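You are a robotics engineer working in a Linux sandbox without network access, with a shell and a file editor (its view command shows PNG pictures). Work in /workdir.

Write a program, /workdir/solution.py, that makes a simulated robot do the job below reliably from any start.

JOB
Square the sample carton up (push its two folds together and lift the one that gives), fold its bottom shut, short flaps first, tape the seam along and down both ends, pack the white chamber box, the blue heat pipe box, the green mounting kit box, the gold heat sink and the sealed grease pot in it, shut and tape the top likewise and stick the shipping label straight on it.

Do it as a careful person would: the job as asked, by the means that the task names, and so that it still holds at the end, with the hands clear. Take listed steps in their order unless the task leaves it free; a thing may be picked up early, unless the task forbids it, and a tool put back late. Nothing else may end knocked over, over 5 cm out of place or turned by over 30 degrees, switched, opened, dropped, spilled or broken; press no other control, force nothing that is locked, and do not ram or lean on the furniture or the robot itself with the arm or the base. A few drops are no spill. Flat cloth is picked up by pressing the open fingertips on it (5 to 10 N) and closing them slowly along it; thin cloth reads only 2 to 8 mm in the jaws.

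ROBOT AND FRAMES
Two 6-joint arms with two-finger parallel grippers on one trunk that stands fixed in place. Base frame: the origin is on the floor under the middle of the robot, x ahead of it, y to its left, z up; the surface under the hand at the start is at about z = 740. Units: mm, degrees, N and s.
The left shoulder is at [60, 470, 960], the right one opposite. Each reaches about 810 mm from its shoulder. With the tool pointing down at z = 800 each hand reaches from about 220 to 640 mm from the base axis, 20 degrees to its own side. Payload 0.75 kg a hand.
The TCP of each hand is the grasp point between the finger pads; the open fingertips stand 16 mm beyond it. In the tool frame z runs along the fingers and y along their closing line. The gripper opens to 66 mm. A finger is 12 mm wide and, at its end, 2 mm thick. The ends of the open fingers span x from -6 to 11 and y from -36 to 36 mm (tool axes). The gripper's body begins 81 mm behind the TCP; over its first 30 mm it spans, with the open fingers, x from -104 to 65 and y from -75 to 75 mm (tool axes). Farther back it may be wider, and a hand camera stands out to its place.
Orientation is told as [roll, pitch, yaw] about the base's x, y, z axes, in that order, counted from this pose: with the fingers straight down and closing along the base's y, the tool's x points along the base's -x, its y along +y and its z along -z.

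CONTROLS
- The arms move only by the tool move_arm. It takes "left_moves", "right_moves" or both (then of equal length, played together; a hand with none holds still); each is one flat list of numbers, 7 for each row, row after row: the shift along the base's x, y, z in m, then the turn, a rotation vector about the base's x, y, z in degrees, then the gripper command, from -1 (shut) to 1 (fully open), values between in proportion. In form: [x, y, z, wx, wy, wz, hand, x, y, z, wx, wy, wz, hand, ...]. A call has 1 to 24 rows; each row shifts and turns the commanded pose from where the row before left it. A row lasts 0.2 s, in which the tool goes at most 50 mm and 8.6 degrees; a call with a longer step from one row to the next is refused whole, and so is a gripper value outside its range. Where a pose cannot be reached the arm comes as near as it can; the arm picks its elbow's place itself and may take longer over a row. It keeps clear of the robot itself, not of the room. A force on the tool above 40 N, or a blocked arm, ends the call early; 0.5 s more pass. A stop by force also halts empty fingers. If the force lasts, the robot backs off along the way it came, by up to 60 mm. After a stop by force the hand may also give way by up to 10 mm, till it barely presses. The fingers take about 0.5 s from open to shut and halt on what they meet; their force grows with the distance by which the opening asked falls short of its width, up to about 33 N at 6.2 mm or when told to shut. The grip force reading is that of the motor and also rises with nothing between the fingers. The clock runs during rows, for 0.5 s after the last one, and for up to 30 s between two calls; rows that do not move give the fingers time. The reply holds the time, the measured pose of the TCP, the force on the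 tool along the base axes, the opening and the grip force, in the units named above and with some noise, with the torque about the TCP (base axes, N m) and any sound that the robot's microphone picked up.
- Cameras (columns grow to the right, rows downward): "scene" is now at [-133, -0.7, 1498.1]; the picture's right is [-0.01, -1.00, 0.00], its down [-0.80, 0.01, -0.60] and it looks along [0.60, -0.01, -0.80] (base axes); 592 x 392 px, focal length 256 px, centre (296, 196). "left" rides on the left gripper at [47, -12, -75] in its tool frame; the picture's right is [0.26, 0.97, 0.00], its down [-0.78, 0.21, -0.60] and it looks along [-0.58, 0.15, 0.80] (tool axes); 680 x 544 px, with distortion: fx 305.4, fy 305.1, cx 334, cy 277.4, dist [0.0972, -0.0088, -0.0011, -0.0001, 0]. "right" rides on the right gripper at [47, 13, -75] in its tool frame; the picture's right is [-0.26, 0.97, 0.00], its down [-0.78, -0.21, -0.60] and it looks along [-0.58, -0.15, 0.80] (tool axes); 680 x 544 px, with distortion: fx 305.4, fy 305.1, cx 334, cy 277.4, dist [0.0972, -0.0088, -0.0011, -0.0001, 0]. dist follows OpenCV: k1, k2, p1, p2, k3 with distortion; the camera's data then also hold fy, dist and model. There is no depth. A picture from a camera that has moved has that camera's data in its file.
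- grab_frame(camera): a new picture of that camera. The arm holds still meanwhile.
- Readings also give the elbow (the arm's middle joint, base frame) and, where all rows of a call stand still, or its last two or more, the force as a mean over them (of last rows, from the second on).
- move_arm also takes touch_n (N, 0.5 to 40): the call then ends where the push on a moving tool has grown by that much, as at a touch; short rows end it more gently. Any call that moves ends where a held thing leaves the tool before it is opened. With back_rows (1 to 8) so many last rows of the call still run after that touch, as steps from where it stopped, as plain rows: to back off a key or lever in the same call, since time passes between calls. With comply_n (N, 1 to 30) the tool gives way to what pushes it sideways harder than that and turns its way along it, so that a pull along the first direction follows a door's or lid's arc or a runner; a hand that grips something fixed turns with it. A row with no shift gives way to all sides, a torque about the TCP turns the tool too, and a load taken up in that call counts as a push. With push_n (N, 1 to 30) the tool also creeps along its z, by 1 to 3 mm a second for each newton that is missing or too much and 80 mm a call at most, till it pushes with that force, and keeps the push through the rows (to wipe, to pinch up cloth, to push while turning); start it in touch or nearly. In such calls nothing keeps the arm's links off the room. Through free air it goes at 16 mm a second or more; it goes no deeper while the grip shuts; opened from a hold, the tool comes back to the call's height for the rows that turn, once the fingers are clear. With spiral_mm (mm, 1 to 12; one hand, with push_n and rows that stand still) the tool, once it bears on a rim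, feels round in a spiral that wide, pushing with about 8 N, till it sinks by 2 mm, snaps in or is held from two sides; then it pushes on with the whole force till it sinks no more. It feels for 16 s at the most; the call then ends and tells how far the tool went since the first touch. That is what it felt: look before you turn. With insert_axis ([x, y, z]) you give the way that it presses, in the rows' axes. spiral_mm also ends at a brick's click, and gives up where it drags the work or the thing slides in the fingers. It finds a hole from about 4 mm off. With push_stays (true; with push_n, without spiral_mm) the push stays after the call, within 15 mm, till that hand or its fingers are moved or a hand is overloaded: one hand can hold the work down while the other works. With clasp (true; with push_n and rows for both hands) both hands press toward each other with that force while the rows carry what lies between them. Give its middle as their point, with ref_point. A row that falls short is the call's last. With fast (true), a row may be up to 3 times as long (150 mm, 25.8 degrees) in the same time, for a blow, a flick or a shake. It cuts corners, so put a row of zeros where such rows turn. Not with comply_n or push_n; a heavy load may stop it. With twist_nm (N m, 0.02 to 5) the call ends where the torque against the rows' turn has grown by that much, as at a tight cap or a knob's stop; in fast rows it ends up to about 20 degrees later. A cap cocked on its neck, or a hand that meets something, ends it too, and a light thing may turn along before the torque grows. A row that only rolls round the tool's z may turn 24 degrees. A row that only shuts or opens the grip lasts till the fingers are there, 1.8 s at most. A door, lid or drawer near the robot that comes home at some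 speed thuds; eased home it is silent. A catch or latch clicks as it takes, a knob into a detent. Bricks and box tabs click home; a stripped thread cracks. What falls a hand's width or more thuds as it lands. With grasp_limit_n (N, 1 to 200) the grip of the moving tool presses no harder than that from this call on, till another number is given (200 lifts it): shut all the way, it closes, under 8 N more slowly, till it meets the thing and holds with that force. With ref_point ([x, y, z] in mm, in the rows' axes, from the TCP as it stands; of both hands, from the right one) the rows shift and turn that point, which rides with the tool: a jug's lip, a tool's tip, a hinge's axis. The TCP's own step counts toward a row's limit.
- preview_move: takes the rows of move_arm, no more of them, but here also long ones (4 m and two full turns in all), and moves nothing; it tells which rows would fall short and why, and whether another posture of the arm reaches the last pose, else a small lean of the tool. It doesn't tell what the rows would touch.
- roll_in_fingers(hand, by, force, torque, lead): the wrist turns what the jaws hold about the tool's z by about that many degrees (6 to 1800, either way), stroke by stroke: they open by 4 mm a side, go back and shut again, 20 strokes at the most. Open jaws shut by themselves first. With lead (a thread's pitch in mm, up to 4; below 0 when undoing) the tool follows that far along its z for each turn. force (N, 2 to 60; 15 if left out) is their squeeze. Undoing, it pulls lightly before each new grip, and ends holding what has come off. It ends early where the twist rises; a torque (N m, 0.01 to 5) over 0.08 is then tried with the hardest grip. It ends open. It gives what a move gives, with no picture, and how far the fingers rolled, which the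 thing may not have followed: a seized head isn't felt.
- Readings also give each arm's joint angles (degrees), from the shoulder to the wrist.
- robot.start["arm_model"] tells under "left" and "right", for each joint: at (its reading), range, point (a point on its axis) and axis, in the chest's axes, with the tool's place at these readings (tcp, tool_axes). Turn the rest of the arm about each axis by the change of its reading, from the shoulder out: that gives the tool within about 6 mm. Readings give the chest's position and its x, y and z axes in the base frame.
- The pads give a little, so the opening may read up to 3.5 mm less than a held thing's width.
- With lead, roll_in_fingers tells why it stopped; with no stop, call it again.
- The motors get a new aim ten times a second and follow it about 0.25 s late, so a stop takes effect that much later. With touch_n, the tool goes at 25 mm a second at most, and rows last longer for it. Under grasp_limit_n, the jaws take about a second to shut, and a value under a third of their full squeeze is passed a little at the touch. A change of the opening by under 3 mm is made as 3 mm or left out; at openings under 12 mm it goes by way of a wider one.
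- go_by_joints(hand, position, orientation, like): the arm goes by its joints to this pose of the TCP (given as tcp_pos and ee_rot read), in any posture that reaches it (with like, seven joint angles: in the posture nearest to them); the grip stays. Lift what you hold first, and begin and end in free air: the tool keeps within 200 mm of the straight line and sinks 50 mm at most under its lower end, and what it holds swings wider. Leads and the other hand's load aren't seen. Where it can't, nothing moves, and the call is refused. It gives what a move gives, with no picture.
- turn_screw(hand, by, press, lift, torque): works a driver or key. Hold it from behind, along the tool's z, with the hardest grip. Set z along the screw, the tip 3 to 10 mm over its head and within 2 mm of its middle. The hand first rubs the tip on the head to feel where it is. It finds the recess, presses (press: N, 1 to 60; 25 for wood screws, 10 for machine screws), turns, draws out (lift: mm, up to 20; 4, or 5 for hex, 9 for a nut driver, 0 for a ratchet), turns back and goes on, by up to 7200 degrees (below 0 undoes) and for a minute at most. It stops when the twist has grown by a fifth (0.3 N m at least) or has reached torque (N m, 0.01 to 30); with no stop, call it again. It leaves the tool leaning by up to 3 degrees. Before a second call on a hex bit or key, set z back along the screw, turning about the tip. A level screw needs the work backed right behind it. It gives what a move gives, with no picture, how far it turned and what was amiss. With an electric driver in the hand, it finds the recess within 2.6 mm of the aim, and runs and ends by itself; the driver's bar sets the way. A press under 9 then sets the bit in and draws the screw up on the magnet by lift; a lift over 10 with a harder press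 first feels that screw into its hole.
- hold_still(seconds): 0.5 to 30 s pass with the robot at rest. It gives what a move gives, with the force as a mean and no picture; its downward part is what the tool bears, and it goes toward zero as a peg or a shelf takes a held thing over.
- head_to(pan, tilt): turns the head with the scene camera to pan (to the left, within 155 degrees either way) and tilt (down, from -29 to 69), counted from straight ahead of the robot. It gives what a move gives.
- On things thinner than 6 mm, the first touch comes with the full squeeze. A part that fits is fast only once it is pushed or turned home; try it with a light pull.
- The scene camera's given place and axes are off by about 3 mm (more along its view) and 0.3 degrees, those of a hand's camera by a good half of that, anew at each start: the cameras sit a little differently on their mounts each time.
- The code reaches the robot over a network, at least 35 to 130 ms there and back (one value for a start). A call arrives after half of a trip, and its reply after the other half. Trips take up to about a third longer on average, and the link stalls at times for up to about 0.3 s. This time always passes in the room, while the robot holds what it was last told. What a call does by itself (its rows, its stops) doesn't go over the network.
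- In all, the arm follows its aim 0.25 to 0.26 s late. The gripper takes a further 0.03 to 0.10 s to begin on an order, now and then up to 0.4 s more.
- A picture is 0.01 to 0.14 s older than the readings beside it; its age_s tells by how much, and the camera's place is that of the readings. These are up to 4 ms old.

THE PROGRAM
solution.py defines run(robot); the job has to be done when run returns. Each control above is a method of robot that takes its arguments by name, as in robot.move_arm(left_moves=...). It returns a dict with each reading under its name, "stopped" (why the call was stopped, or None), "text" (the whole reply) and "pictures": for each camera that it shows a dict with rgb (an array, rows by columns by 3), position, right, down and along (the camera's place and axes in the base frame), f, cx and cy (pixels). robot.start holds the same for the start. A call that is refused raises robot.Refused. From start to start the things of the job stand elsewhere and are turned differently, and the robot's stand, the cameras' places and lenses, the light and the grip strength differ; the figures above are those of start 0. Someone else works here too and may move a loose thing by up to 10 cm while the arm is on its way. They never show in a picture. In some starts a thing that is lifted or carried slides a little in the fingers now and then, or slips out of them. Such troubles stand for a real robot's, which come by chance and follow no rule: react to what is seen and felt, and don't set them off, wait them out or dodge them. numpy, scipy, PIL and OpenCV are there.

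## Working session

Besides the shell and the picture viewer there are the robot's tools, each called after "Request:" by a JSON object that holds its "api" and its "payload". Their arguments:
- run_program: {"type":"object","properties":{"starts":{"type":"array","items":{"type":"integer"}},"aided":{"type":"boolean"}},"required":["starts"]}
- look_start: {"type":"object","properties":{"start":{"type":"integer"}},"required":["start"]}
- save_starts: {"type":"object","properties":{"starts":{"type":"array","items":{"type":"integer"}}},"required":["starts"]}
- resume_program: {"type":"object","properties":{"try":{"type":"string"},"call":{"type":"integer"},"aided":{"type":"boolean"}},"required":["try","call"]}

Start 0 reads:
time_s: 0.0
left_tcp_pos: [270.8, 103.8, 1058.1]
left_ee_rot: [0.6, 0.5, -0.1]
left_force: [0.1, 0.9, 0.6]
left_ft_torque: [0.02, 0.0, 0.03]
left_width: 65.9
left_finger_force: 0.2
left_joint angles: [60.0, 13.1, 0.0, 73.2, 0.2, 94.5, 59.9]
left_elbow: [122.8, 360.9, 1239.1]
right_tcp_pos: [332.9, -120.1, 998.3]
right_ee_rot: [-0.5, 0.4, 0.1]
right_force: [0.3, -0.2, 1.3]
right_ft_torque: [-0.01, 0.01, 0.01]
right_width: 65.9
right_finger_force: 0.1
right_joint angles: [52.1, 17.6, 0.0, 78.1, 0.0, 85.0, 51.9]
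right_elbow: [151.0, -353.9, 1228.2]
chest position: [-0.2, 0.1, 960.2]
chest axes: [[1.0, -0.0002, 0.0], [0.0002, 1.0, 0.0], [0.0, 0.0, 1.0]]
head pan, tilt: [-0.5, 53.1]
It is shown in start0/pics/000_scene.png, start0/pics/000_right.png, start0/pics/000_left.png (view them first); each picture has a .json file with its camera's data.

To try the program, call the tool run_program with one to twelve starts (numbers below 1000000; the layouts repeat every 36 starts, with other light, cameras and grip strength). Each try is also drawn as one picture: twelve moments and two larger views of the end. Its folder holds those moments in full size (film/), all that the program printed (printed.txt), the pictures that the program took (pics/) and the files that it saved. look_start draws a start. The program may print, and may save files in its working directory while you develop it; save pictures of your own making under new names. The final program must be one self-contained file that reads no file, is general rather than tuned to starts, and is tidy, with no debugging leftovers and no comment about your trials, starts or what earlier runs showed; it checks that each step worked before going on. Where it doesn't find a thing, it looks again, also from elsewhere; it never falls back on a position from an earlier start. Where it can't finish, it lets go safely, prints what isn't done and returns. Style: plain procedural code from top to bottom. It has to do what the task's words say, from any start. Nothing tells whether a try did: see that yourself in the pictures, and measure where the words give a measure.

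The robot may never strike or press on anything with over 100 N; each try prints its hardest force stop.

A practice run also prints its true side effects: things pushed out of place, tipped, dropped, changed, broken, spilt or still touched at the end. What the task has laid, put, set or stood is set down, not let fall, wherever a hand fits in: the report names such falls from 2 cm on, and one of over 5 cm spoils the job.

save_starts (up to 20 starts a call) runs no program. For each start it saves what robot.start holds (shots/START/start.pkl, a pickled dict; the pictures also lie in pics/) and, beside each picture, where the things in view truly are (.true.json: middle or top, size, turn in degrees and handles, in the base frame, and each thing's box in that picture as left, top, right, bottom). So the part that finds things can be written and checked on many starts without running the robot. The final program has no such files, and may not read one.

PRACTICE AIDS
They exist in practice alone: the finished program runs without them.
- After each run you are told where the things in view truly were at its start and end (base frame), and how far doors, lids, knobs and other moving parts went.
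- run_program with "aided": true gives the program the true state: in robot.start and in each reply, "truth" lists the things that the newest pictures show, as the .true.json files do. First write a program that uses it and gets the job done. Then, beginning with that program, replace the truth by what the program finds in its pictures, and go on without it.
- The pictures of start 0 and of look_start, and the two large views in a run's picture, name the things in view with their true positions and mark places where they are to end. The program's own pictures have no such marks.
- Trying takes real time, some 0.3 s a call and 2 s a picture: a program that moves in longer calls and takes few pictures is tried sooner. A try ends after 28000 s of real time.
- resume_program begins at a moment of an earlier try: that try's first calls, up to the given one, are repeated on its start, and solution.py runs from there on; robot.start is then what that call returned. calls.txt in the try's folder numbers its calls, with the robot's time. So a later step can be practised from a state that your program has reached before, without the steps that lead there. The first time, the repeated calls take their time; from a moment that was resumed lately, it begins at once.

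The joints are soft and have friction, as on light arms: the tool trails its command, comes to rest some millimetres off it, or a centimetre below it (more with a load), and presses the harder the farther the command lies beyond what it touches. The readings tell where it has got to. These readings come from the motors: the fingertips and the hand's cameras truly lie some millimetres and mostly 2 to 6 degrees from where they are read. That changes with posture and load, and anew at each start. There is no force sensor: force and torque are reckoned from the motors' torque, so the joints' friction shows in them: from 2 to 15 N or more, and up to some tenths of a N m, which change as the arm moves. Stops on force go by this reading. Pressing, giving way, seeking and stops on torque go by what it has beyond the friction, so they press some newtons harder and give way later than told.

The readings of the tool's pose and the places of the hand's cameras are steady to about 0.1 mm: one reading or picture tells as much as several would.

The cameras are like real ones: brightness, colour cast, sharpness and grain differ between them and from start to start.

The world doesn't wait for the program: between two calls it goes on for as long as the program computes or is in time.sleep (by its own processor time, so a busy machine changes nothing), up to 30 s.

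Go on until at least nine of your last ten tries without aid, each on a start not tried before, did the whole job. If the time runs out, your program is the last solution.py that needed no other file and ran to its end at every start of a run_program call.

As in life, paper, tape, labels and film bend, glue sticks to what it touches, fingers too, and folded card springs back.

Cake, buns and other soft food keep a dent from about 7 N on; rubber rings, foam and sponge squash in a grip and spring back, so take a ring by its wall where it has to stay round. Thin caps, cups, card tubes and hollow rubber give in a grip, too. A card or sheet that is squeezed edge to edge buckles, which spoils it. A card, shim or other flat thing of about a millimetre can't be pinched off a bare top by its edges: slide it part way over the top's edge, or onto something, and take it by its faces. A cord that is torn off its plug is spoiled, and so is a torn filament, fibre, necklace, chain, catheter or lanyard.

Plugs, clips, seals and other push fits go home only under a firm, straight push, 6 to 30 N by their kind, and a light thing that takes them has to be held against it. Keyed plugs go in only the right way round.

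```bash
cd /workdir; ls -laR . | head -50; nproc; free -g; python3 -V; cat start0/pics/*.json
```

```text
.:
total 16
drwxr-xr-x  4 agent agent 4096 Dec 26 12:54 .
drwxr-xr-x 22 root  root  4096 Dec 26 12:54 ..
drwxr-xr-x  2 agent agent 4096 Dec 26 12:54 pics
drwxr-xr-x  3 agent agent 4096 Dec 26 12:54 start0

./pics:
total 8
drwxr-xr-x 2 agent agent 4096 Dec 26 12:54 .
drwxr-xr-x 4 agent agent 4096 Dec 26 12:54 ..

./start0:
total 12
drwxr-xr-x 3 agent agent 4096 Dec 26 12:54 .
drwxr-xr-x 4 agent agent 4096 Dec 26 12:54 ..
drwxr-xr-x 2 agent agent 4096 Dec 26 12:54 pics

./start0/pics:
total 1372
drwxr-xr-x 2 agent agent   4096 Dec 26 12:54 .
drwxr-xr-x 3 agent agent   4096 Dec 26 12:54 ..
-rw-r--r-- 1 agent agent    275 Jan  1  1970 000_left.json
-rw-r--r-- 1 agent agent 463391 Jan  1  1970 000_left.png
-rw-r--r-- 1 agent agent    278 Jan  1  1970 000_right.json
-rw-r--r-- 1 agent agent 544980 Jan  1  1970 000_right.png
-rw-r--r-- 1 agent agent    194 Jan  1  1970 000_scene.json
-rw-r--r-- 1 agent agent 365816 Jan  1  1970 000_scene.png
2
               total        used        free      shared  buff/cache   available
Mem:               3           0           3           0           0           3
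Swap:              0           0           0
Python 3.13.15
{"position": [224.1, 90.4, 1134.7], "right": [-0.2531, 0.9673, 0.0128], "down": [0.7821, 0.1968, 0.5912], "along": [0.5695, 0.1597, -0.8064], "f": 305.4, "cx": 334.0, "cy": 277.4, "fy": 305.1, "dist": [0.0972, -0.0088, -0.0011, -0.0001, 0], "model": "radial", "age_s": 0.121}{"position": [286.3, -107.6, 1073.2], "right": [0.256, 0.9666, -0.0107], "down": [0.7803, -0.2001, 0.5926], "along": [0.5707, -0.1601, -0.8054], "f": 305.4, "cx": 334.0, "cy": 277.4, "fy": 305.1, "dist": [0.0972, -0.0088, -0.0011, -0.0001, 0], "model": "radial", "age_s": 0.115}{"position": [-133.0, -0.7, 1498.1], "right": [-0.0092, -1.0, 0.0], "down": [-0.7993, 0.0074, -0.6009], "along": [0.6008, -0.0055, -0.7993], "f": 256.2, "cx": 296.0, "cy": 196.0, "age_s": 0.114}
```

View /workdir/start0/pics/000_scene.png

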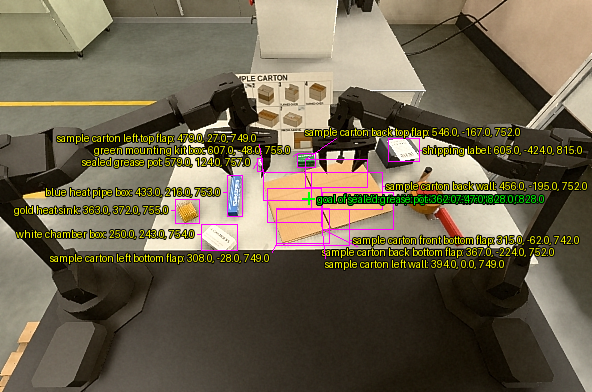

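View /workdir/start0/pics/000_right.png

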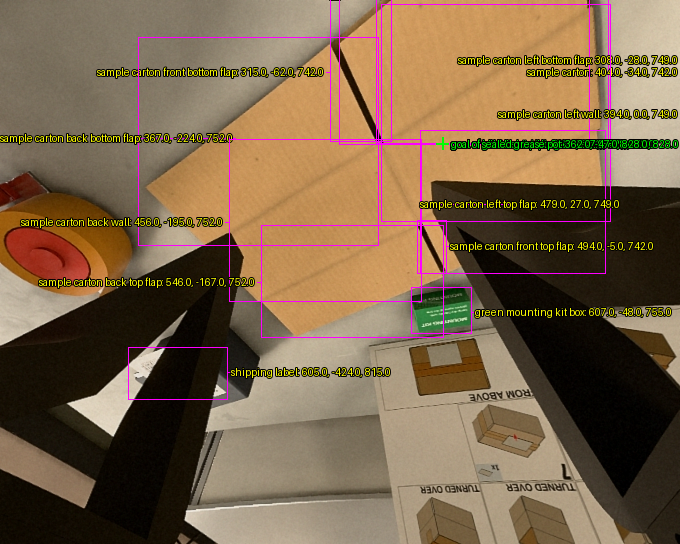

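View /workdir/start0/pics/000_left.png

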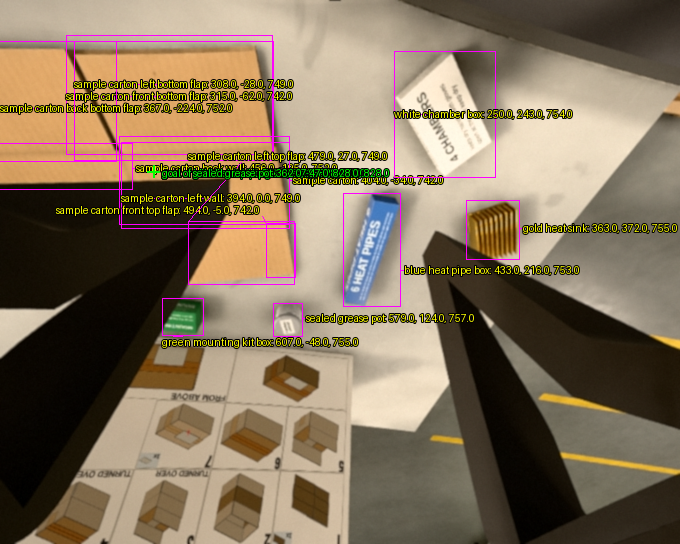

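Request:
{"api": "save_starts", "payload": {"starts": [0,1,2,3,4,5,6,7,8,9,10,11,12,13,14,15,16,17,18,19]}}

```text
shots/0: start.pkl, pics/000_scene.true.json, pics/000_right.true.json, pics/000_left.true.json
shots/1: start.pkl, pics/000_scene.true.json, pics/000_right.true.json, pics/000_left.true.json
shots/2: start.pkl, pics/000_scene.true.json, pics/000_right.true.json, pics/000_left.true.json
shots/3: start.pkl, pics/000_scene.true.json, pics/000_right.true.json, pics/000_left.true.json
shots/4: start.pkl, pics/000_scene.true.json, pics/000_right.true.json, pics/000_left.true.json
shots/5: start.pkl, pics/000_scene.true.json, pics/000_right.true.json, pics/000_left.true.json
shots/6: start.pkl, pics/000_scene.true.json, pics/000_right.true.json, pics/000_left.true.json
shots/7: start.pkl, pics/000_scene.true.json, pics/000_right.true.json, pics/000_left.true.json
shots/8: start.pkl, pics/000_scene.true.json, pics/000_right.true.json, pics/000_left.true.json
shots/9: start.pkl, pics/000_scene.true.json, pics/000_right.true.json, pics/000_left.true.json
shots/10: start.pkl, pics/000_scene.true.json, pics/000_right.true.json, pics/000_left.true.json
shots/11: start.pkl, pics/000_scene.true.json, pics/000_right.true.json, pics/000_left.true.json
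shots/12: start.pkl, pics/000_scene.true.json, pics/000_right.true.json, pics/000_left.true.json
shots/13: start.pkl, pics/000_scene.true.json, pics/000_right.true.json, pics/000_left.true.json
shots/14: start.pkl, pics/000_scene.true.json, pics/000_right.true.json, pics/000_left.true.json
shots/15: start.pkl, pics/000_scene.true.json, pics/000_right.true.json, pics/000_left.true.json
shots/16: start.pkl, pics/000_scene.true.json, pics/000_right.true.json, pics/000_left.true.json
shots/17: start.pkl, pics/000_scene.true.json, pics/000_right.true.json, pics/000_left.true.json
shots/18: start.pkl, pics/000_scene.true.json, pics/000_right.true.json, pics/000_left.true.json
shots/19: start.pkl, pics/000_scene.true.json, pics/000_right.true.json, pics/000_left.true.json
```

Request:
{"api": "look_start", "payload": {"start": 1}}

```text
time_s: 0.0
left_tcp_pos: [369.1, 196.0, 1022.1]
left_ee_rot: [0.4, 0.6, 0.0]
left_force: [-0.9, 0.3, -0.7]
left_ft_torque: [0.0, -0.08, 0.0]
left_width: 66.1
left_finger_force: 0.1
left_joint angles: [41.5, 11.1, 0.0, 82.9, 0.1, 86.7, 41.4]
left_elbow: [147.0, 392.8, 1242.9]
right_tcp_pos: [348.2, -63.4, 981.1]
right_ee_rot: [-0.6, 0.4, 0.0]
right_force: [0.3, -0.7, 0.2]
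right_ft_torque: [-0.06, 0.03, 0.01]
right_width: 66.1
right_finger_force: 0.0
right_joint angles: [54.6, 29.9, 0.0, 61.9, 0.0, 88.9, 54.6]
right_elbow: [176.1, -306.0, 1190.0]
chest position: [0.1, -0.1, 960.0]
chest axes: [[1.0, -0.0002, 0.0], [0.0002, 1.0, 0.0], [0.0, 0.0, 1.0]]
head pan, tilt: [5.7, 55.9]
pictures: runs/002_start1/pics/000_scene.png, runs/002_start1/pics/000_right.png, runs/002_start1/pics/000_left.png
```

```bash
cd /workdir; ls shots/0 shots/0/pics; cat shots/0/pics/000_scene.true.json; echo; python3 -c "
import pickle
d=pickle.load(open('shots/0/start.pkl','rb'))
for k,v in d.items():
    if k=='pictures':
        for c,p in v.items(): print(c,{a:(b if a!='rgb' else b.shape) for a,b in p.items()})
    else: print(k,':',v)
"
```

```text
shots/0:
pics
start.pkl

shots/0/pics:
000_left.json
000_left.png
000_left.true.json
000_right.json
000_right.png
000_right.true.json
000_scene.json
000_scene.png
000_scene.true.json
{"time_s": 0.0, "things": [{"name": "sample carton", "centre": [404.0, -34.0, 742.0], "size": [240.0, 101.0, 4.0], "yaw": -72.0, "tilt": 0, "foot_top_z": [740.0, 743.0]}, {"name": "white chamber box", "centre": [250.0, 243.0, 754.0], "size": [100.0, 56.0, 28.0], "yaw": -126.0, "tilt": 0, "foot_top_z": [740.0, 768.0], "box": [201, 224, 237, 250]}, {"name": "sample carton inside", "top": [362.0, -47.0, 828.0], "size": [228.0, 158.0], "yaw": -72.0}, {"name": "blue heat pipe box", "centre": [433.0, 216.0, 753.0], "size": [170.0, 34.0, 26.0], "yaw": -177.0, "tilt": 0, "foot_top_z": [740.0, 766.0], "box": [227, 175, 242, 216]}, {"name": "green mounting kit box", "centre": [607.0, -48.0, 755.0], "size": [70.0, 45.0, 30.0], "yaw": -88.0, "tilt": 0, "foot_top_z": [740.0, 770.0], "box": [297, 153, 315, 167]}, {"name": "gold heat sink", "centre":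 [363.0, 372.0, 755.0], "size": [70.0, 50.0, 30.0], "yaw": -146.0, "tilt": 0, "foot_top_z": [740.0, 770.0], "box": [175, 199, 199, 223]}, {"name": "sealed grease pot", "centre": [579.0, 124.0, 757.0], "size": [43.0, 43.0, 34.0], "yaw": -157.0, "tilt": 0, "foot_top_z": [740.0, 774.0], "box": [257, 158, 262, 171]}, {"name": "shipping label", "centre": [605.0, -424.0, 815.0], "size": [76.0, 114.0, 0.0], "yaw": -77.0, "tilt": 0, "foot_top_z": [814.0, 816.0], "box": [388, 138, 419, 161]}, {"name": "sample carton front bottom flap", "centre": [315.0, -62.0, 742.0], "handles": [[270.0, -36.0, 742.0]], "moves": "turns", "axis": [-0.31, 0.95, 0.0], "pivot": [356.0, -49.0, 742.0], "now": 0.0, "shut_open": [90.0, 0.0], "box": [276, 209, 349, 245]}, {"name": "sample carton back bottom flap", "centre": [367.0, -224.0, 752.0], "handles": [[346.0, -272.0, 752.0]], "moves": "turns", "axis": [0.31, -0.95, 0.0], "pivot": [408.0, -211.0, 752.0], "now": 0.0, "shut_open": [90.0, 0.0], "box": [322, 192, 393, 229]}, {"name": "sample carton left bottom flap", "centre": [308.0, -28.0, 749.0], "handles": [[283.0, -64.0, 750.0]], "moves": "turns", "axis": [0.31, -0.95, 0.03], "pivot": [349.0, -15.0, 749.0], "now": 0.0, "shut_open": [90.0, 0.0], "box": [276, 208, 329, 243]}, {"name": "sample carton back wall", "centre": [456.0, -195.0, 752.0], "moves": "turns", "axis": [-0.95, -0.31, 0.0], "pivot": [493.0, -310.0, 750.0], "now": 178.0, "shut_open": [90.0, 0.0], "box": [311, 172, 382, 209]}, {"name": "sample carton left wall", "centre": [394.0, 0.0, 749.0], "moves": "turns", "axis": [-0.95, -0.31, 0.0], "pivot": [420.0, -81.0, 750.0], "now": 2.0, "shut_open": [90.0, 0.0], "box": [267, 188, 321, 222]}, {"name": "sample carton front top flap", "centre": [494.0, -5.0, 742.0], "handles": [[527.0, 6.0, 742.0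]], "moves": "turns", "axis": [0.31, -0.95, 0.0], "pivot": [453.0, -18.0, 742.0], "now": 0.0, "shut_open": [90.0, 0.0]}, {"name": "sample carton left top flap", "centre": [479.0, 27.0, 749.0], "handles": [[512.0, 38.0, 749.0]], "moves": "turns", "axis": [-0.31, 0.95, -0.03], "pivot": [438.0, 14.0, 749.0], "now": 0.0, "shut_open": [90.0, 0.0], "box": [263, 172, 311, 200]}, {"name": "sample carton back top flap", "centre": [546.0, -167.0, 752.0], "handles": [[579.0, -156.0, 752.0]], "moves": "turns", "axis": [-0.31, 0.95, 0.0], "pivot": [505.0, -180.0, 752.0], "now": 0.0, "shut_open": [90.0, 0.0], "box": [305, 159, 367, 187]}]}
stopped : None
text : time_s: 0.0
left_tcp_pos: [270.8, 103.8, 1058.1]
left_ee_rot: [0.6, 0.5, -0.1]
left_force: [0.1, 0.9, 0.6]
left_ft_torque: [0.02, 0.0, 0.03]
left_width: 65.9
left_finger_force: 0.2
left_joint angles: [60.0, 13.1, 0.0, 73.2, 0.2, 94.5, 59.9]
left_elbow: [122.8, 360.9, 1239.1]
right_tcp_pos: [332.9, -120.1, 998.3]
right_ee_rot: [-0.5, 0.4, 0.1]
right_force: [0.3, -0.2, 1.3]
right_ft_torque: [-0.01, 0.01, 0.01]
right_width: 65.9
right_finger_force: 0.1
right_joint angles: [52.1, 17.6, 0.0, 78.1, 0.0, 85.0, 51.9]
right_elbow: [151.0, -353.9, 1228.2]
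chest position: [-0.2, 0.1, 960.2]
chest axes: [[1.0, -0.0002, 0.0], [0.0002, 1.0, 0.0], [0.0, 0.0, 1.0]]
head pan, tilt: [-0.5, 53.1]
time_s : 0.0
left_tcp_pos : [270.8, 103.8, 1058.1]
left_ee_rot : [0.6, 0.5, -0.1]
left_force : [0.1, 0.9, 0.6]
left_ft_torque : [0.02, 0.0, 0.03]
left_width : 65.9
left_finger_force : 0.2
left_joint angles : [60.0, 13.1, 0.0, 73.2, 0.2, 94.5, 59.9]
left_elbow : [122.8, 360.9, 1239.1]
right_tcp_pos : [332.9, -120.1, 998.3]
right_ee_rot : [-0.5, 0.4, 0.1]
right_force : [0.3, -0.2, 1.3]
right_ft_torque : [-0.01, 0.01, 0.01]
right_width : 65.9
right_finger_force : 0.1
right_joint angles : [52.1, 17.6, 0.0, 78.1, 0.0, 85.0, 51.9]
right_elbow : [151.0, -353.9, 1228.2]
chest position : [-0.2, 0.1, 960.2]
chest axes : [[1.0, -0.0002, 0.0], [0.0002, 1.0, 0.0], [0.0, 0.0, 1.0]]
head pan, tilt : [-0.5, 53.1]
scene {'position': array([-1.3300e+02, -7.0000e-01,  1.4981e+03]), 'right': array([-0.0092, -1.    ,  0.    ]), 'down': array([-0.7993,  0.0074, -0.6009]), 'along': array([ 0.6008, -0.0055, -0.7993]), 'f': 256.2, 'cx': 296.0, 'cy': 196.0, 'age_s': 0.114, 'rgb': (392, 592, 3)}
right {'position': array([ 286.3, -107.6, 1073.2]), 'right': array([ 0.256 ,  0.9666, -0.0107]), 'down': array([ 0.7803, -0.2001,  0.5926]), 'along': array([ 0.5707, -0.1601, -0.8054]), 'f': 305.4, 'cx': 334.0, 'cy': 277.4, 'fy': 305.1, 'dist': array([ 0.0972, -0.0088, -0.0011, -0.0001,  0.    ]), 'model': 'radial', 'age_s': 0.115, 'rgb': (544, 680, 3)}
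left {'position': array([ 224.1,   90.4, 1134.7]), 'right': array([-0.2531,  0.9673,  0.0128]), 'down': array([0.7821, 0.1968, 0.5912]), 'along': array([ 0.5695,  0.1597, -0.8064]), 'f': 305.4, 'cx': 334.0, 'cy': 277.4, 'fy': 305.1, 'dist': array([ 0.0972, -0.0088, -0.0011, -0.0001,  0.    ]), 'model': 'radial', 'age_s': 0.121, 'rgb': (544, 680, 3)}
arm_model : {'left': {'at': [60.01, 13.08, 0.0, 73.22, 0.17, 94.49, 59.89], 'range': [[-175.0, 175.0], [-104.0, 70.0], [0.0, 0.0], [2.0, 178.0], [-175.0, 175.0], [-105.0, 126.0], [-175.0, 175.0]], 'point': [[60.0, 470.0, -48.0], [60.0, 470.0, 0.0], [60.0, 470.0, 0.0], [122.9, 361.0, 278.7], [222.7, 188.1, 291.7], [272.6, 101.7, 298.1], [271.6, 102.8, 193.4]], 'axis': [[0.0, 0.0, -1.0], [0.8661, 0.4998, 0.0], [0.0, 0.0, 0.0], [0.8661, 0.4998, 0.0], [-0.4988, 0.8643, -0.0646], [0.8662, 0.4996, -0.003], [0.0095, -0.0104, 0.9999]], 'slides': [False, False, False, False, False, False, False], 'tcp': [270.7, 103.8, 98.4], 'tool_axes': [[-1.0, 0.0014, 0.0087], [0.0015, 0.9999, 0.0104], [-0.0087, 0.0104, -0.9999]]}, 'right': {'at': [52.06, 17.61, 0.0, 78.12, 0.0, 84.96, 51.94], 'range': [[-175.0, 175.0], [-104.0, 70.0], [0.0, 0.0], [2.0, 178.0], [-175.0, 175.0], [-105.0, 126.0], [-175.0, 175.0]], 'point': [[60.0, -470.0, -48.1], [60.0, -470.0, 0.0], [60.0, -470.0, 0.0], [150.7, -353.7, 267.9], [273.1, -196.7, 247.9], [334.2, -118.2, 238.0], [333.5, -119.2, 133.2]], 'axis': [[0.0, 0.0, 1.0], [-0.7887, 0.6148, 0.0], [0.0, 0.0, 0.0], [-0.7887, 0.6148, 0.0], [0.6118, 0.7847, -0.0999], [-0.7887, 0.6148, -0.0001], [-0.0074, -0.0095, -0.9999]], 'slides': [False, False, False, False, False, False, False], 'tcp': [332.8, -120.1, 38.2], 'tool_axes': [[-1.0, -0.0013, 0.0066], [-0.0014, 1.0, -0.0095], [-0.0066, -0.0095, -0.9999]]}}
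```

```bash
cd /workdir; mkdir -p v; python3 -c "
import cv2,numpy as np
ims=[cv2.imread(f'shots/{i}/pics/000_scene.png') for i in range(12)]
ims=[cv2.resize(im[60:270,120:480],None,fx=1.7,fy=1.7,interpolation=cv2.INTER_CUBIC) for im in ims]
m=np.vstack([np.hstack(ims[i*3:i*3+3]) for i in range(4)])
cv2.imwrite('v/m.png',m)
im=cv2.imread('shots/0/pics/000_scene.png')
cv2.imwrite('v/a.png',cv2.resize(im[60:270,120:480],None,fx=4,fy=4,interpolation=cv2.INTER_CUBIC))
"; pip list 2>/dev/null
```

```text
(no output)
```

View /workdir/v/m.png

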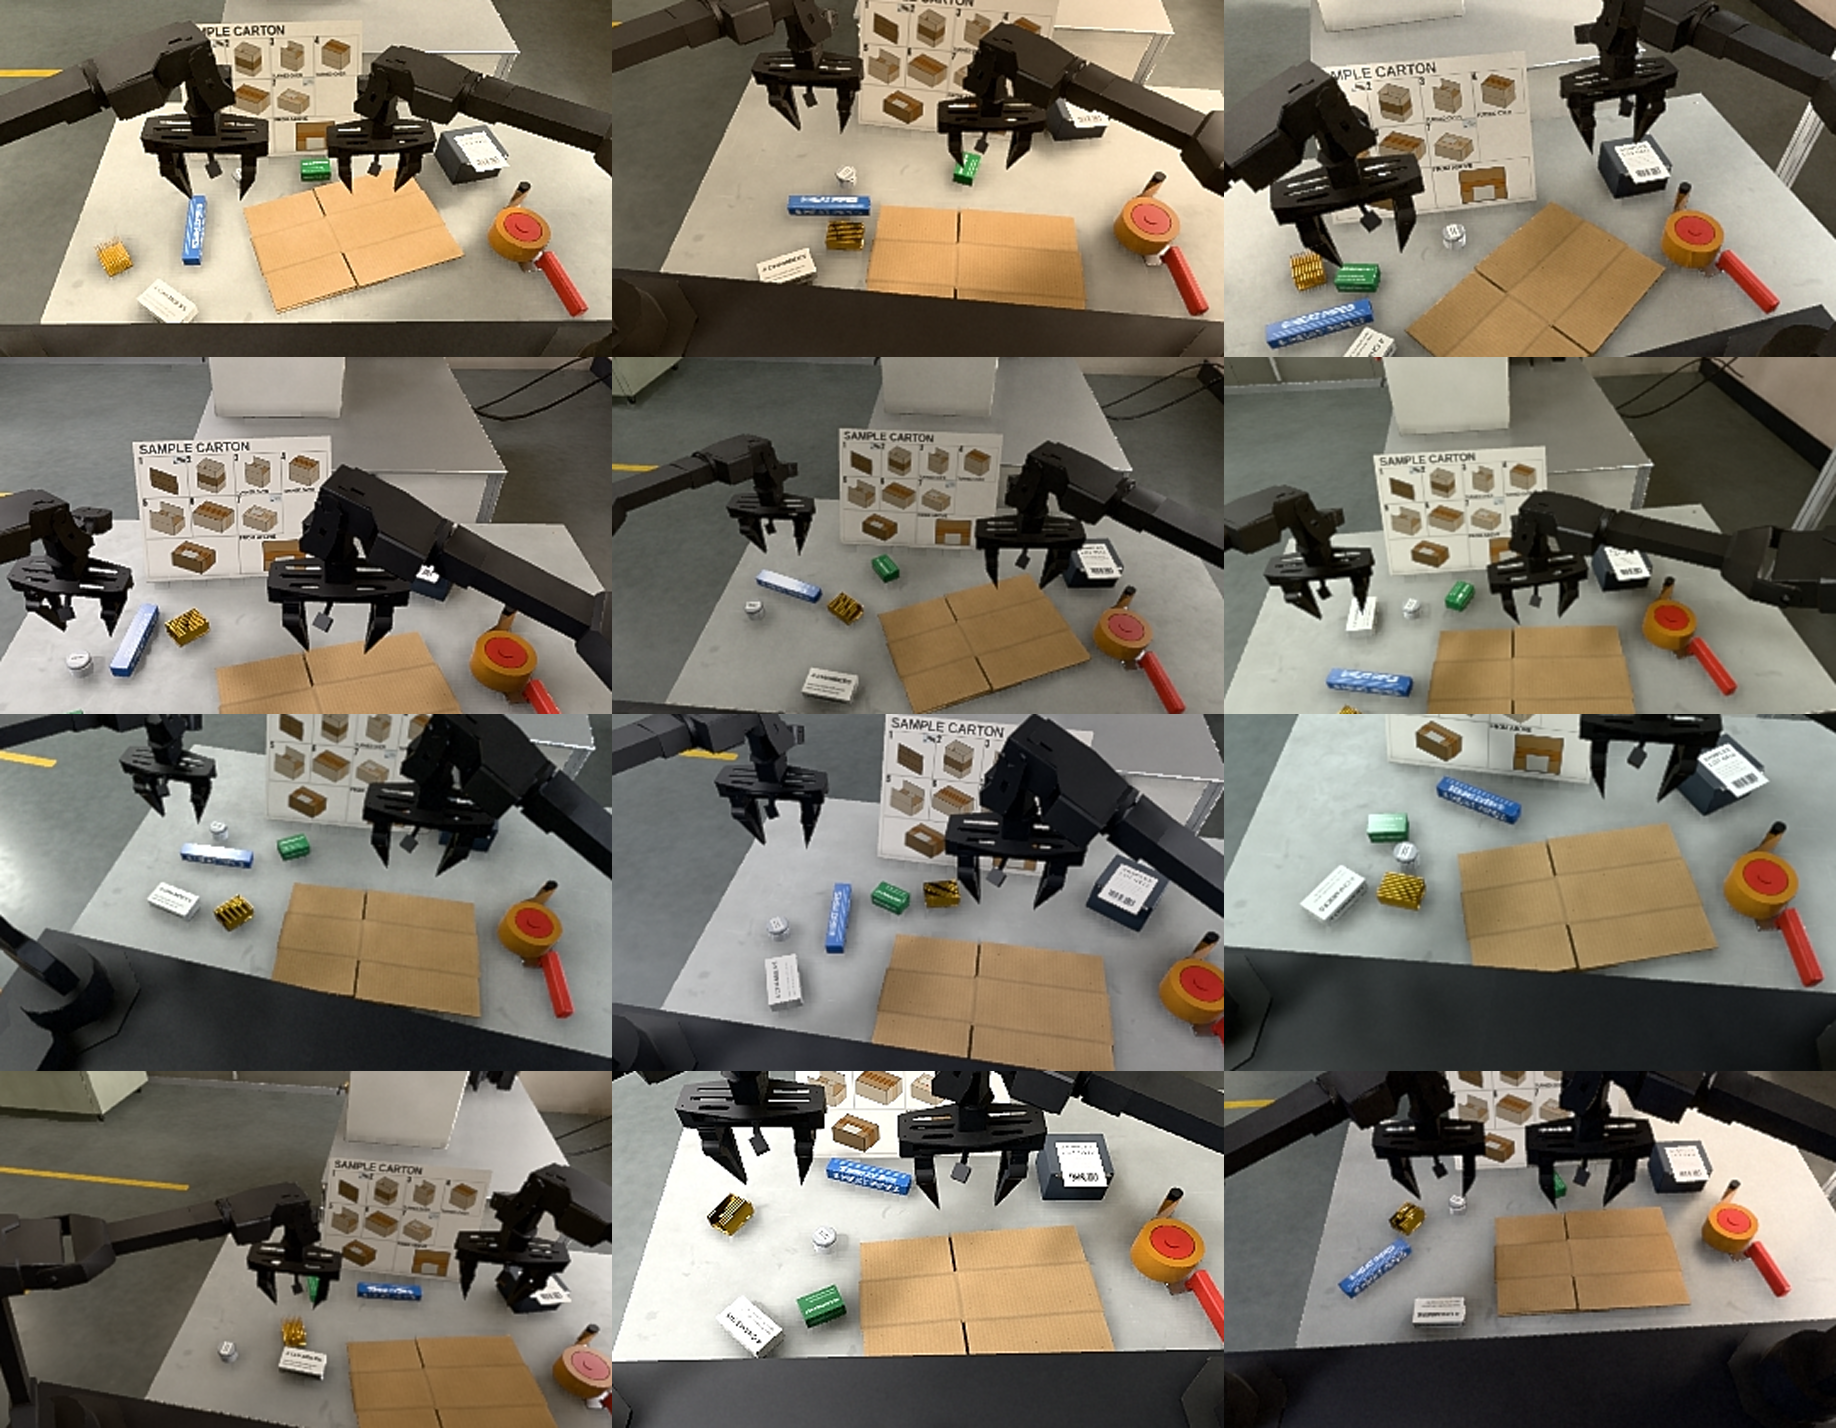

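View /workdir/v/a.png

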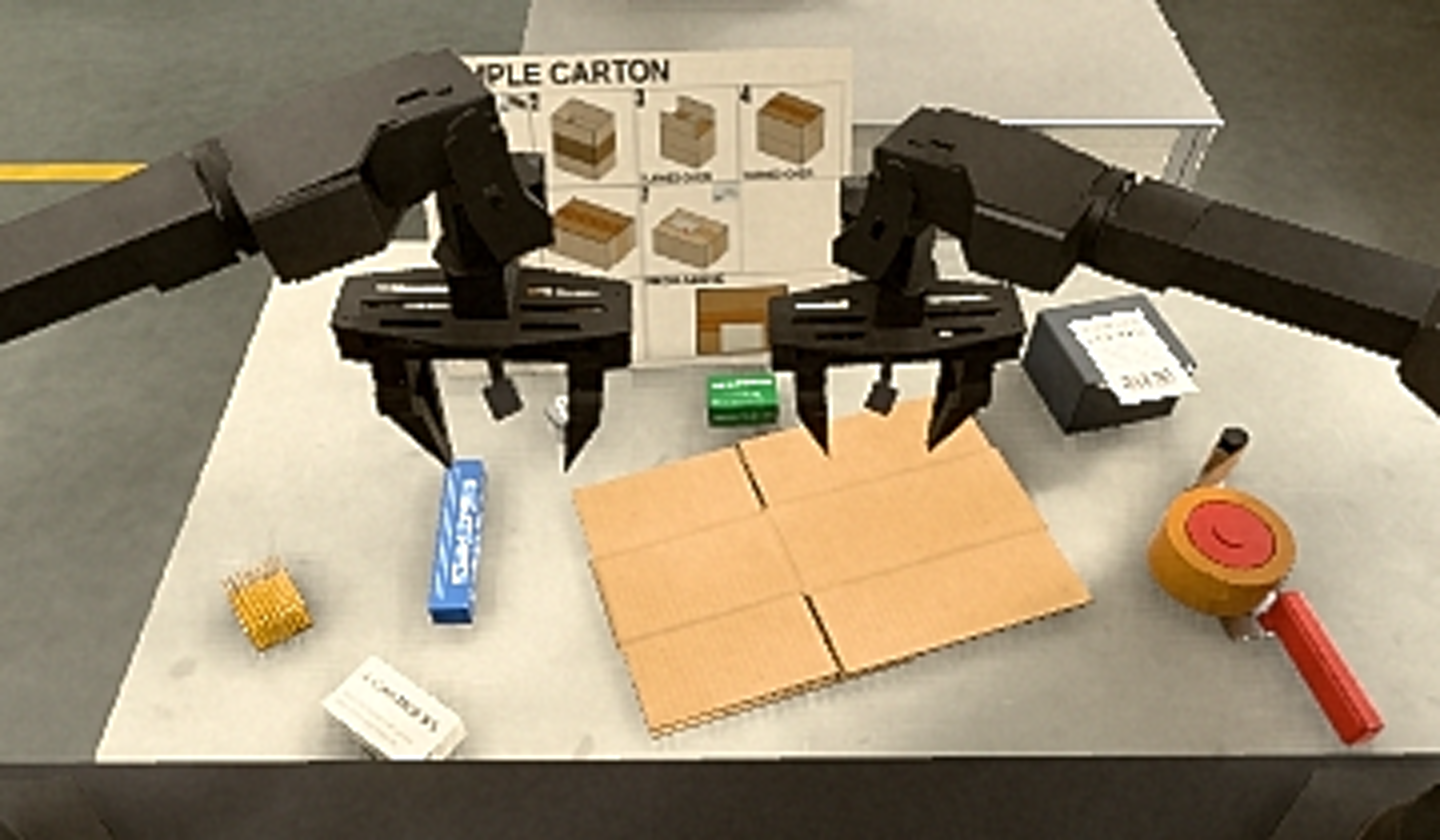

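Request:
{"api": "save_starts", "payload": {"starts": [20,21,22,23,24,25,26,27,28,29,30,31,32,33,34,35]}}

```text
shots/20: start.pkl, pics/000_scene.true.json, pics/000_right.true.json, pics/000_left.true.json
shots/21: start.pkl, pics/000_scene.true.json, pics/000_right.true.json, pics/000_left.true.json
shots/22: start.pkl, pics/000_scene.true.json, pics/000_right.true.json, pics/000_left.true.json
shots/23: start.pkl, pics/000_scene.true.json, pics/000_right.true.json, pics/000_left.true.json
shots/24: start.pkl, pics/000_scene.true.json, pics/000_right.true.json, pics/000_left.true.json
shots/25: start.pkl, pics/000_scene.true.json, pics/000_right.true.json, pics/000_left.true.json
shots/26: start.pkl, pics/000_scene.true.json, pics/000_right.true.json, pics/000_left.true.json
shots/27: start.pkl, pics/000_scene.true.json, pics/000_right.true.json, pics/000_left.true.json
shots/28: start.pkl, pics/000_scene.true.json, pics/000_right.true.json, pics/000_left.true.json
shots/29: start.pkl, pics/000_scene.true.json, pics/000_right.true.json, pics/000_left.true.json
shots/30: start.pkl, pics/000_scene.true.json, pics/000_right.true.json, pics/000_left.true.json
shots/31: start.pkl, pics/000_scene.true.json, pics/000_right.true.json, pics/000_left.true.json
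shots/32: start.pkl, pics/000_scene.true.json, pics/000_right.true.json, pics/000_left.true.json
shots/33: start.pkl, pics/000_scene.true.json, pics/000_right.true.json, pics/000_left.true.json
shots/34: start.pkl, pics/000_scene.true.json, pics/000_right.true.json, pics/000_left.true.json
shots/35: start.pkl, pics/000_scene.true.json, pics/000_right.true.json, pics/000_left.true.json
```

```bash
cd /workdir; python3 -c "
import json,glob,pickle
names={}
for i in range(20):
    T={}
    for c in ('scene','left','right'):
        for t in json.load(open(f'shots/{i}/pics/000_{c}.true.json'))['things']:
            T[t['name']]=t
    for n in T: names[n]=names.get(n,0)+1
    def f(n):
        t=T.get(n)
        if not t: return '-'
        c=t.get('centre',t.get('top'))
        return '%4d %4d %3d y%4d'%(c[0],c[1],c[2],t['yaw'])
    print(i,'|'.join(f(n) for n in ['sample carton','white chamber box','blue heat pipe box','green mounting kit box','gold heat sink','sealed grease pot','shipping label']))
    print('    ',[T[n]['size'] for n in ['sample carton','sample carton inside','white chamber box','blue heat pipe box','green mounting kit box','gold heat sink','sealed grease pot','shipping label'] if n in T]) if i<4 else 0
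print(names)
"
```

```text
0  404  -34 742 y -72| 250  243 754 y-126| 433  216 753 y-177| 607  -48 755 y -88| 363  372 755 y-146| 579  124 757 y-157| 605 -424 815 y -77
     [[240.0, 101.0, 4.0], [228.0, 158.0], [100.0, 56.0, 28.0], [170.0, 34.0, 26.0], [70.0, 45.0, 30.0], [70.0, 50.0, 30.0], [43.0, 43.0, 34.0], [76.0, 114.0, 0.0]]
1  287    6 742 y -90| 241  279 754 y -63| 404  230 753 y -85| 534  -57 755 y -15| 331  183 755 y -87| 481  207 757 y -32| 689 -315 815 y -78
     [[240.0, 101.0, 4.0], [228.0, 158.0], [100.0, 56.0, 28.0], [170.0, 34.0, 26.0], [70.0, 45.0, 30.0], [70.0, 50.0, 30.0], [43.0, 43.0, 34.0], [76.0, 114.0, 0.0]]
2  318 -130 742 y -57| 319  114 754 y 140| 414  178 753 y -87| 494  111 755 y-108| 540  198 755 y   7| 543  -77 757 y-175| 592 -489 815 y -91
     [[240.0, 101.0, 4.0], [228.0, 158.0], [100.0, 56.0, 28.0], [170.0, 34.0, 26.0], [70.0, 45.0, 30.0], [70.0, 50.0, 30.0], [43.0, 43.0, 34.0], [76.0, 114.0, 0.0]]
3  392   21 742 y -77| 340  269 754 y -87| 562  331 753 y 173| 344  384 755 y  21| 592  235 755 y 132| 492  418 757 y  88| 738 -257 815 y-119
     [[240.0, 101.0, 4.0], [228.0, 158.0], [100.0, 56.0, 28.0], [170.0, 34.0, 26.0], [70.0, 45.0, 30.0], [70.0, 50.0, 30.0], [43.0, 43.0, 34.0], [76.0, 114.0, 0.0]]
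4  405  -27 742 y -67| 278  203 754 y -97| 546  368 753 y  73| 628  135 755 y  37| 486  213 755 y  54| 462  424 757 y -77| 639 -388 815 y -83
5  378   -3 742 y -97| 585  276 754 y   0| 400  239 753 y-105| 621   49 755 y 150| 302  273 755 y -34| 591  162 757 y -23| 623 -363 815 y -89
6  352   67 742 y -85| 349  436 754 y-101| 506  393 753 y -85| 576  222 755 y -55| 353  296 755 y 146| 584  417 757 y -97| 711 -179 815 y -90
7  329   23 742 y -89| 307  324 754 y  23| 480  264 753 y   9| 548  170 755 y  68| 578   65 755 y 107| 425  375 757 y-141| 599 -303 815 y-118
8 -| 329  368 754 y 151| 574  148 753 y  68| 487  307 755 y -82| 347  254 755 y -98| 421  259 757 y  -7| 633 -328 815 y -55
9  348 -132 742 y -77| 367  106 754 y -92| 640  -83 753 y  96| 612  112 755 y-160| 456  146 755 y  20| 365  286 757 y 178| 670 -459 815 y -72
10  324  -42 742 y -86| 272  257 754 y  48| 614   69 753 y  72| 309  142 755 y 115| 519  330 755 y -31| 449  146 757 y-135| 575 -333 815 y -91
11  405  -95 742 y -90| 278  142 754 y  88| 403  287 753 y -45| 631 -126 755 y  21| 541  229 755 y 146| 575  110 757 y-119| 620 -445 815 y -90
12  405  -95 742 y -90| 307  148 754 y-104| 346  300 753 y -56| 633 -178 755 y-169| 600  -34 755 y -32| 645   92 757 y -96| 620 -445 815 y -90
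13 -| 225  400 754 y  96| 465  500 753 y -79| 555  153 755 y 170| 601  249 755 y-105| 406  262 757 y -85| 602 -248 815 y-111
14  336  -89 742 y -90| 304  242 754 y -48| 379  133 753 y 170| 453  252 755 y  25| 546   -4 755 y  96| 245  135 757 y  64| 588 -340 815 y -87
15  351  -90 742 y-103| 357  391 754 y -50| 557   95 753 y -22| 594  -91 755 y-165| 259  134 755 y -72| 443  251 757 y 143| 588 -405 815 y -88
16  383  -13 742 y-101| 272  233 754 y -57| 431  250 753 y   4| 518  164 755 y  94| 542  -59 755 y  85| 424  176 757 y  12| 573 -338 815 y -88
17  301   62 742 y -83| 251  279 754 y  73| 445  312 753 y -87| 557    6 755 y   6| 355  296 755 y -61| 349  391 757 y-117| 620 -253 815 y-104
18 -| 286  310 754 y -58| 464  235 753 y -93| 568  138 755 y-145| 577  270 755 y-114| 338  193 757 y-176| 675 -297 815 y -76
19  312  -57 742 y -82| 307  156 754 y 100| 460  197 753 y-104| 574 -177 755 y -20| 571  286 755 y -51| 328  361 757 y 161| 657 -396 815 y -96
{'sample carton': 17, 'white chamber box': 20, 'sample carton inside': 20, 'blue heat pipe box': 20, 'green mounting kit box': 20, 'gold heat sink': 20, 'sealed grease pot': 20, 'shipping label': 20, 'sample carton front bottom flap': 17, 'sample carton back bottom flap': 19, 'sample carton left bottom flap': 20, 'sample carton back wall': 19, 'sample carton left wall': 20, 'sample carton front top flap': 20, 'sample carton left top flap': 20, 'sample carton back top flap': 19, 'red tape gun': 6}
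```

```bash
cd /workdir; python3 -c "
import json,glob,pickle
names={}
for i in range(36):
    T={}
    for c in ('scene','left','right'):
        for t in json.load(open(f'shots/{i}/pics/000_{c}.true.json'))['things']:
            T[t['name']]=t
    for n in T: names[n]=names.get(n,0)+1
    t=T.get('red tape gun')
    ins=T['sample carton inside']
    print(i,ins['top'],ins['yaw'],T['shipping label']['centre'],T['shipping label']['yaw'],t)
print(names)
"; cat shots/1/pics/000_right.true.json | head -c 1500
```

```text
0 [362.0, -47.0, 828.0] -72.0 [605.0, -424.0, 815.0] -77.0 None
1 [243.0, 6.0, 828.0] -90.0 [689.0, -315.0, 815.0] -78.0 {'name': 'red tape gun', 'centre': [369.0, -431.0, 769.0], 'size': [307.0, 125.0, 58.0], 'yaw': 10.0, 'tilt': 0, 'foot_top_z': [740.0, 798.0], 'handles': [[280.0, -464.0, 769.0]], 'box': [-26, 146, 111, 321]}
2 [281.0, -154.0, 828.0] -57.0 [592.0, -489.0, 815.0] -91.0 {'name': 'red tape gun', 'centre': [369.0, -531.0, 769.0], 'size': [307.0, 125.0, 58.0], 'yaw': 10.0, 'tilt': 0, 'foot_top_z': [740.0, 798.0], 'handles': [[280.0, -564.0, 769.0]], 'box': [-25, -21, 231, 264]}
3 [348.0, 11.0, 828.0] -77.0 [738.0, -257.0, 815.0] -119.0 None
4 [364.0, -45.0, 828.0] -67.0 [639.0, -388.0, 815.0] -83.0 None
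5 [333.0, 2.0, 828.0] -97.0 [623.0, -363.0, 815.0] -89.0 None
6 [307.0, 63.0, 828.0] -85.0 [711.0, -179.0, 815.0] -90.0 None
7 [284.0, 23.0, 828.0] -89.0 [599.0, -303.0, 815.0] -118.0 None
8 [300.0, 12.0, 828.0] -75.0 [633.0, -328.0, 815.0] -55.0 {'name': 'red tape gun', 'centre': [369.0, -381.0, 769.0], 'size': [307.0, 125.0, 58.0], 'yaw': 10.0, 'tilt': 0, 'foot_top_z': [740.0, 798.0], 'handles': [[280.0, -414.0, 769.0]], 'box': [-30, 85, 188, 289]}
9 [305.0, -141.0, 828.0] -77.0 [670.0, -459.0, 815.0] -72.0 None
10 [280.0, -45.0, 828.0] -86.0 [575.0, -333.0, 815.0] -91.0 None
11 [360.0, -95.0, 828.0] -90.0 [620.0, -445.0, 815.0] -90.0 None
12 [360.0, -95.0, 828.0] -90.0 [620.0, -445.0, 815.0] -90.0 None
13 [287.0, 63.0, 828.0] -89.0 [602.0, -248.0, 815.0] -111.0 {'name': 'red tape gun', 'centre': [369.0, -331.0, 769.0], 'size': [307.0, 125.0, 58.0], 'yaw': 10.0, 'tilt': 0, 'foot_top_z': [740.0, 798.0], 'handles': [[280.0, -364.0, 769.0]], 'box': [-28, 120, 164, 287]}
14 [291.0, -89.0, 828.0] -90.0 [588.0, -340.0, 815.0] -87.0 None
15 [307.0, -81.0, 828.0] -103.0 [588.0, -405.0, 815.0] -88.0 None
16 [339.0, -5.0, 828.0] -101.0 [573.0, -338.0, 815.0] -88.0 None
17 [257.0, 57.0, 828.0] -83.0 [620.0, -253.0, 815.0] -104.0 {'name': 'red tape gun', 'centre': [369.0, -381.0, 769.0], 'size': [307.0, 125.0, 58.0], 'yaw': 10.0, 'tilt': 0, 'foot_top_z': [740.0, 798.0], 'handles': [[280.0, -414.0, 769.0]], 'box': [578, -22, 707, 191]}
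18 [270.0, -32.0, 828.0] -90.0 [675.0, -297.0, 815.0] -76.0 {'name': 'red tape gun', 'centre': [369.0, -431.0, 769.0], 'size': [307.0, 125.0, 58.0], 'yaw': 10.0, 'tilt': 0, 'foot_top_z': [740.0, 798.0], 'handles': [[280.0, -464.0, 769.0]], 'box': [-24, 182, 164, 387]}
19 [268.0, -63.0, 828.0] -82.0 [657.0, -396.0, 815.0] -96.0 None
20 [280.0, -89.0, 828.0] -93.0 [663.0, -350.0, 815.0] -101.0 None
21 [305.0, -30.0, 828.0] -78.0 [636.0, -358.0, 815.0] -101.0 None
22 [305.0, 60.0, 828.0] -85.0 [611.0, -260.0, 815.0] -99.0 None
23 [226.0, -45.0, 828.0] -85.0 [613.0, -393.0, 815.0] -67.0 {'name': 'red tape gun', 'centre': [369.0, -481.0, 769.0], 'size': [307.0, 125.0, 58.0], 'yaw': 10.0, 'tilt': 0, 'foot_top_z': [740.0, 798.0], 'handles': [[280.0, -514.0, 769.0]], 'box': [-26, 147, 139, 292]}
24 [389.0, 86.0, 828.0] -93.0 [633.0, -211.0, 815.0] -112.0 None
25 [313.0, -59.0, 828.0] -77.0 [637.0, -409.0, 815.0] -114.0 None
26 [342.0, 101.0, 828.0] -100.0 [570.0, -245.0, 815.0] -90.0 None
27 [349.0, -47.0, 828.0] -114.0 [626.0, -420.0, 815.0] -63.0 None
28 [376.0, -138.0, 828.0] -87.0 [737.0, -415.0, 815.0] -109.0 None
29 [401.0, -14.0, 828.0] -109.0 [680.0, -353.0, 815.0] -73.0 None
30 [410.0, 5.0, 828.0] -90.0 [670.0, -345.0, 815.0] -90.0 None
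31 [384.0, -33.0, 828.0] -71.0 [701.0, -358.0, 815.0] -53.0 None
32 [310.0, -45.0, 828.0] -90.0 [570.0, -395.0, 815.0] -90.0 None
33 [303.0, 42.0, 828.0] -93.0 [570.0, -295.0, 815.0] -90.0 None
34 [406.0, -89.0, 828.0] -121.0 [703.0, -439.0, 815.0] -94.0 None
35 [305.0, -124.0, 828.0] -89.0 [647.0, -476.0, 815.0] -67.0 None
{'sample carton': 33, 'white chamber box': 36, 'sample carton inside': 36, 'blue heat pipe box': 36, 'green mounting kit box': 36, 'gold heat sink': 36, 'sealed grease pot': 36, 'shipping label': 36, 'sample carton front bottom flap': 32, 'sample carton back bottom flap': 35, 'sample carton left bottom flap': 36, 'sample carton back wall': 35, 'sample carton left wall': 36, 'sample carton front top flap': 36, 'sample carton left top flap': 36, 'sample carton back top flap': 35, 'red tape gun': 7}
{"time_s": 0.0, "things": [{"name": "sample carton", "centre": [287.0, 6.0, 742.0], "size": [240.0, 101.0, 4.0], "yaw": -90.0, "tilt": 0, "foot_top_z": [740.0, 743.0]}, {"name": "white chamber box", "centre": [241.0, 279.0, 754.0], "size": [100.0, 56.0, 28.0], "yaw": -63.0, "tilt": 0, "foot_top_z": [740.0, 768.0]}, {"name": "sample carton inside", "top": [243.0, 6.0, 828.0], "size": [228.0, 158.0], "yaw": -90.0}, {"name": "blue heat pipe box", "centre": [404.0, 230.0, 753.0], "size": [170.0, 34.0, 26.0], "yaw": -85.0, "tilt": 0, "foot_top_z": [740.0, 766.0], "box": [611, 64, 699, 143]}, {"name": "green mounting kit box", "centre": [534.0, -57.0, 755.0], "size": [70.0, 45.0, 30.0], "yaw": -15.0, "tilt": 0, "foot_top_z": [740.0, 770.0], "box": [365, 241, 412, 304]}, {"name": "gold heat sink", "centre": [331.0, 183.0, 755.0], "size": [70.0, 50.0, 30.0], "yaw": -87.0, "tilt": 0, "foot_top_z": [740.0, 770.0], "box": [654, -22, 707, 26]}, {"name": "sealed grease pot",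 "centre": [481.0, 207.0, 757.0], "size": [43.0, 43.0, 34.0], "yaw": -32.0, "tilt": 0, "foot_top_z": [740.0, 774.0], "box": [645, 154, 693, 193]}, {"name": "shipping label", "centre": [689.0, -315.0, 815.0], "size": [76.0, 114.0, 0.0], "yaw": -78.0, "tilt": 0, "foot_top_z": [814.0, 816.0], "box": [211, 376, 270, 427]}, {"name": "sample carton back top flap", "centre": [381.0, -164.0, 752.0], "handles": [[416.0, -164.0, 752.0]], "moves": "turns", "axis": [0.0, 1.0, 0.0], "pivot": [338.0, -164.0, 752.0], "now": 0.0, "shu
```

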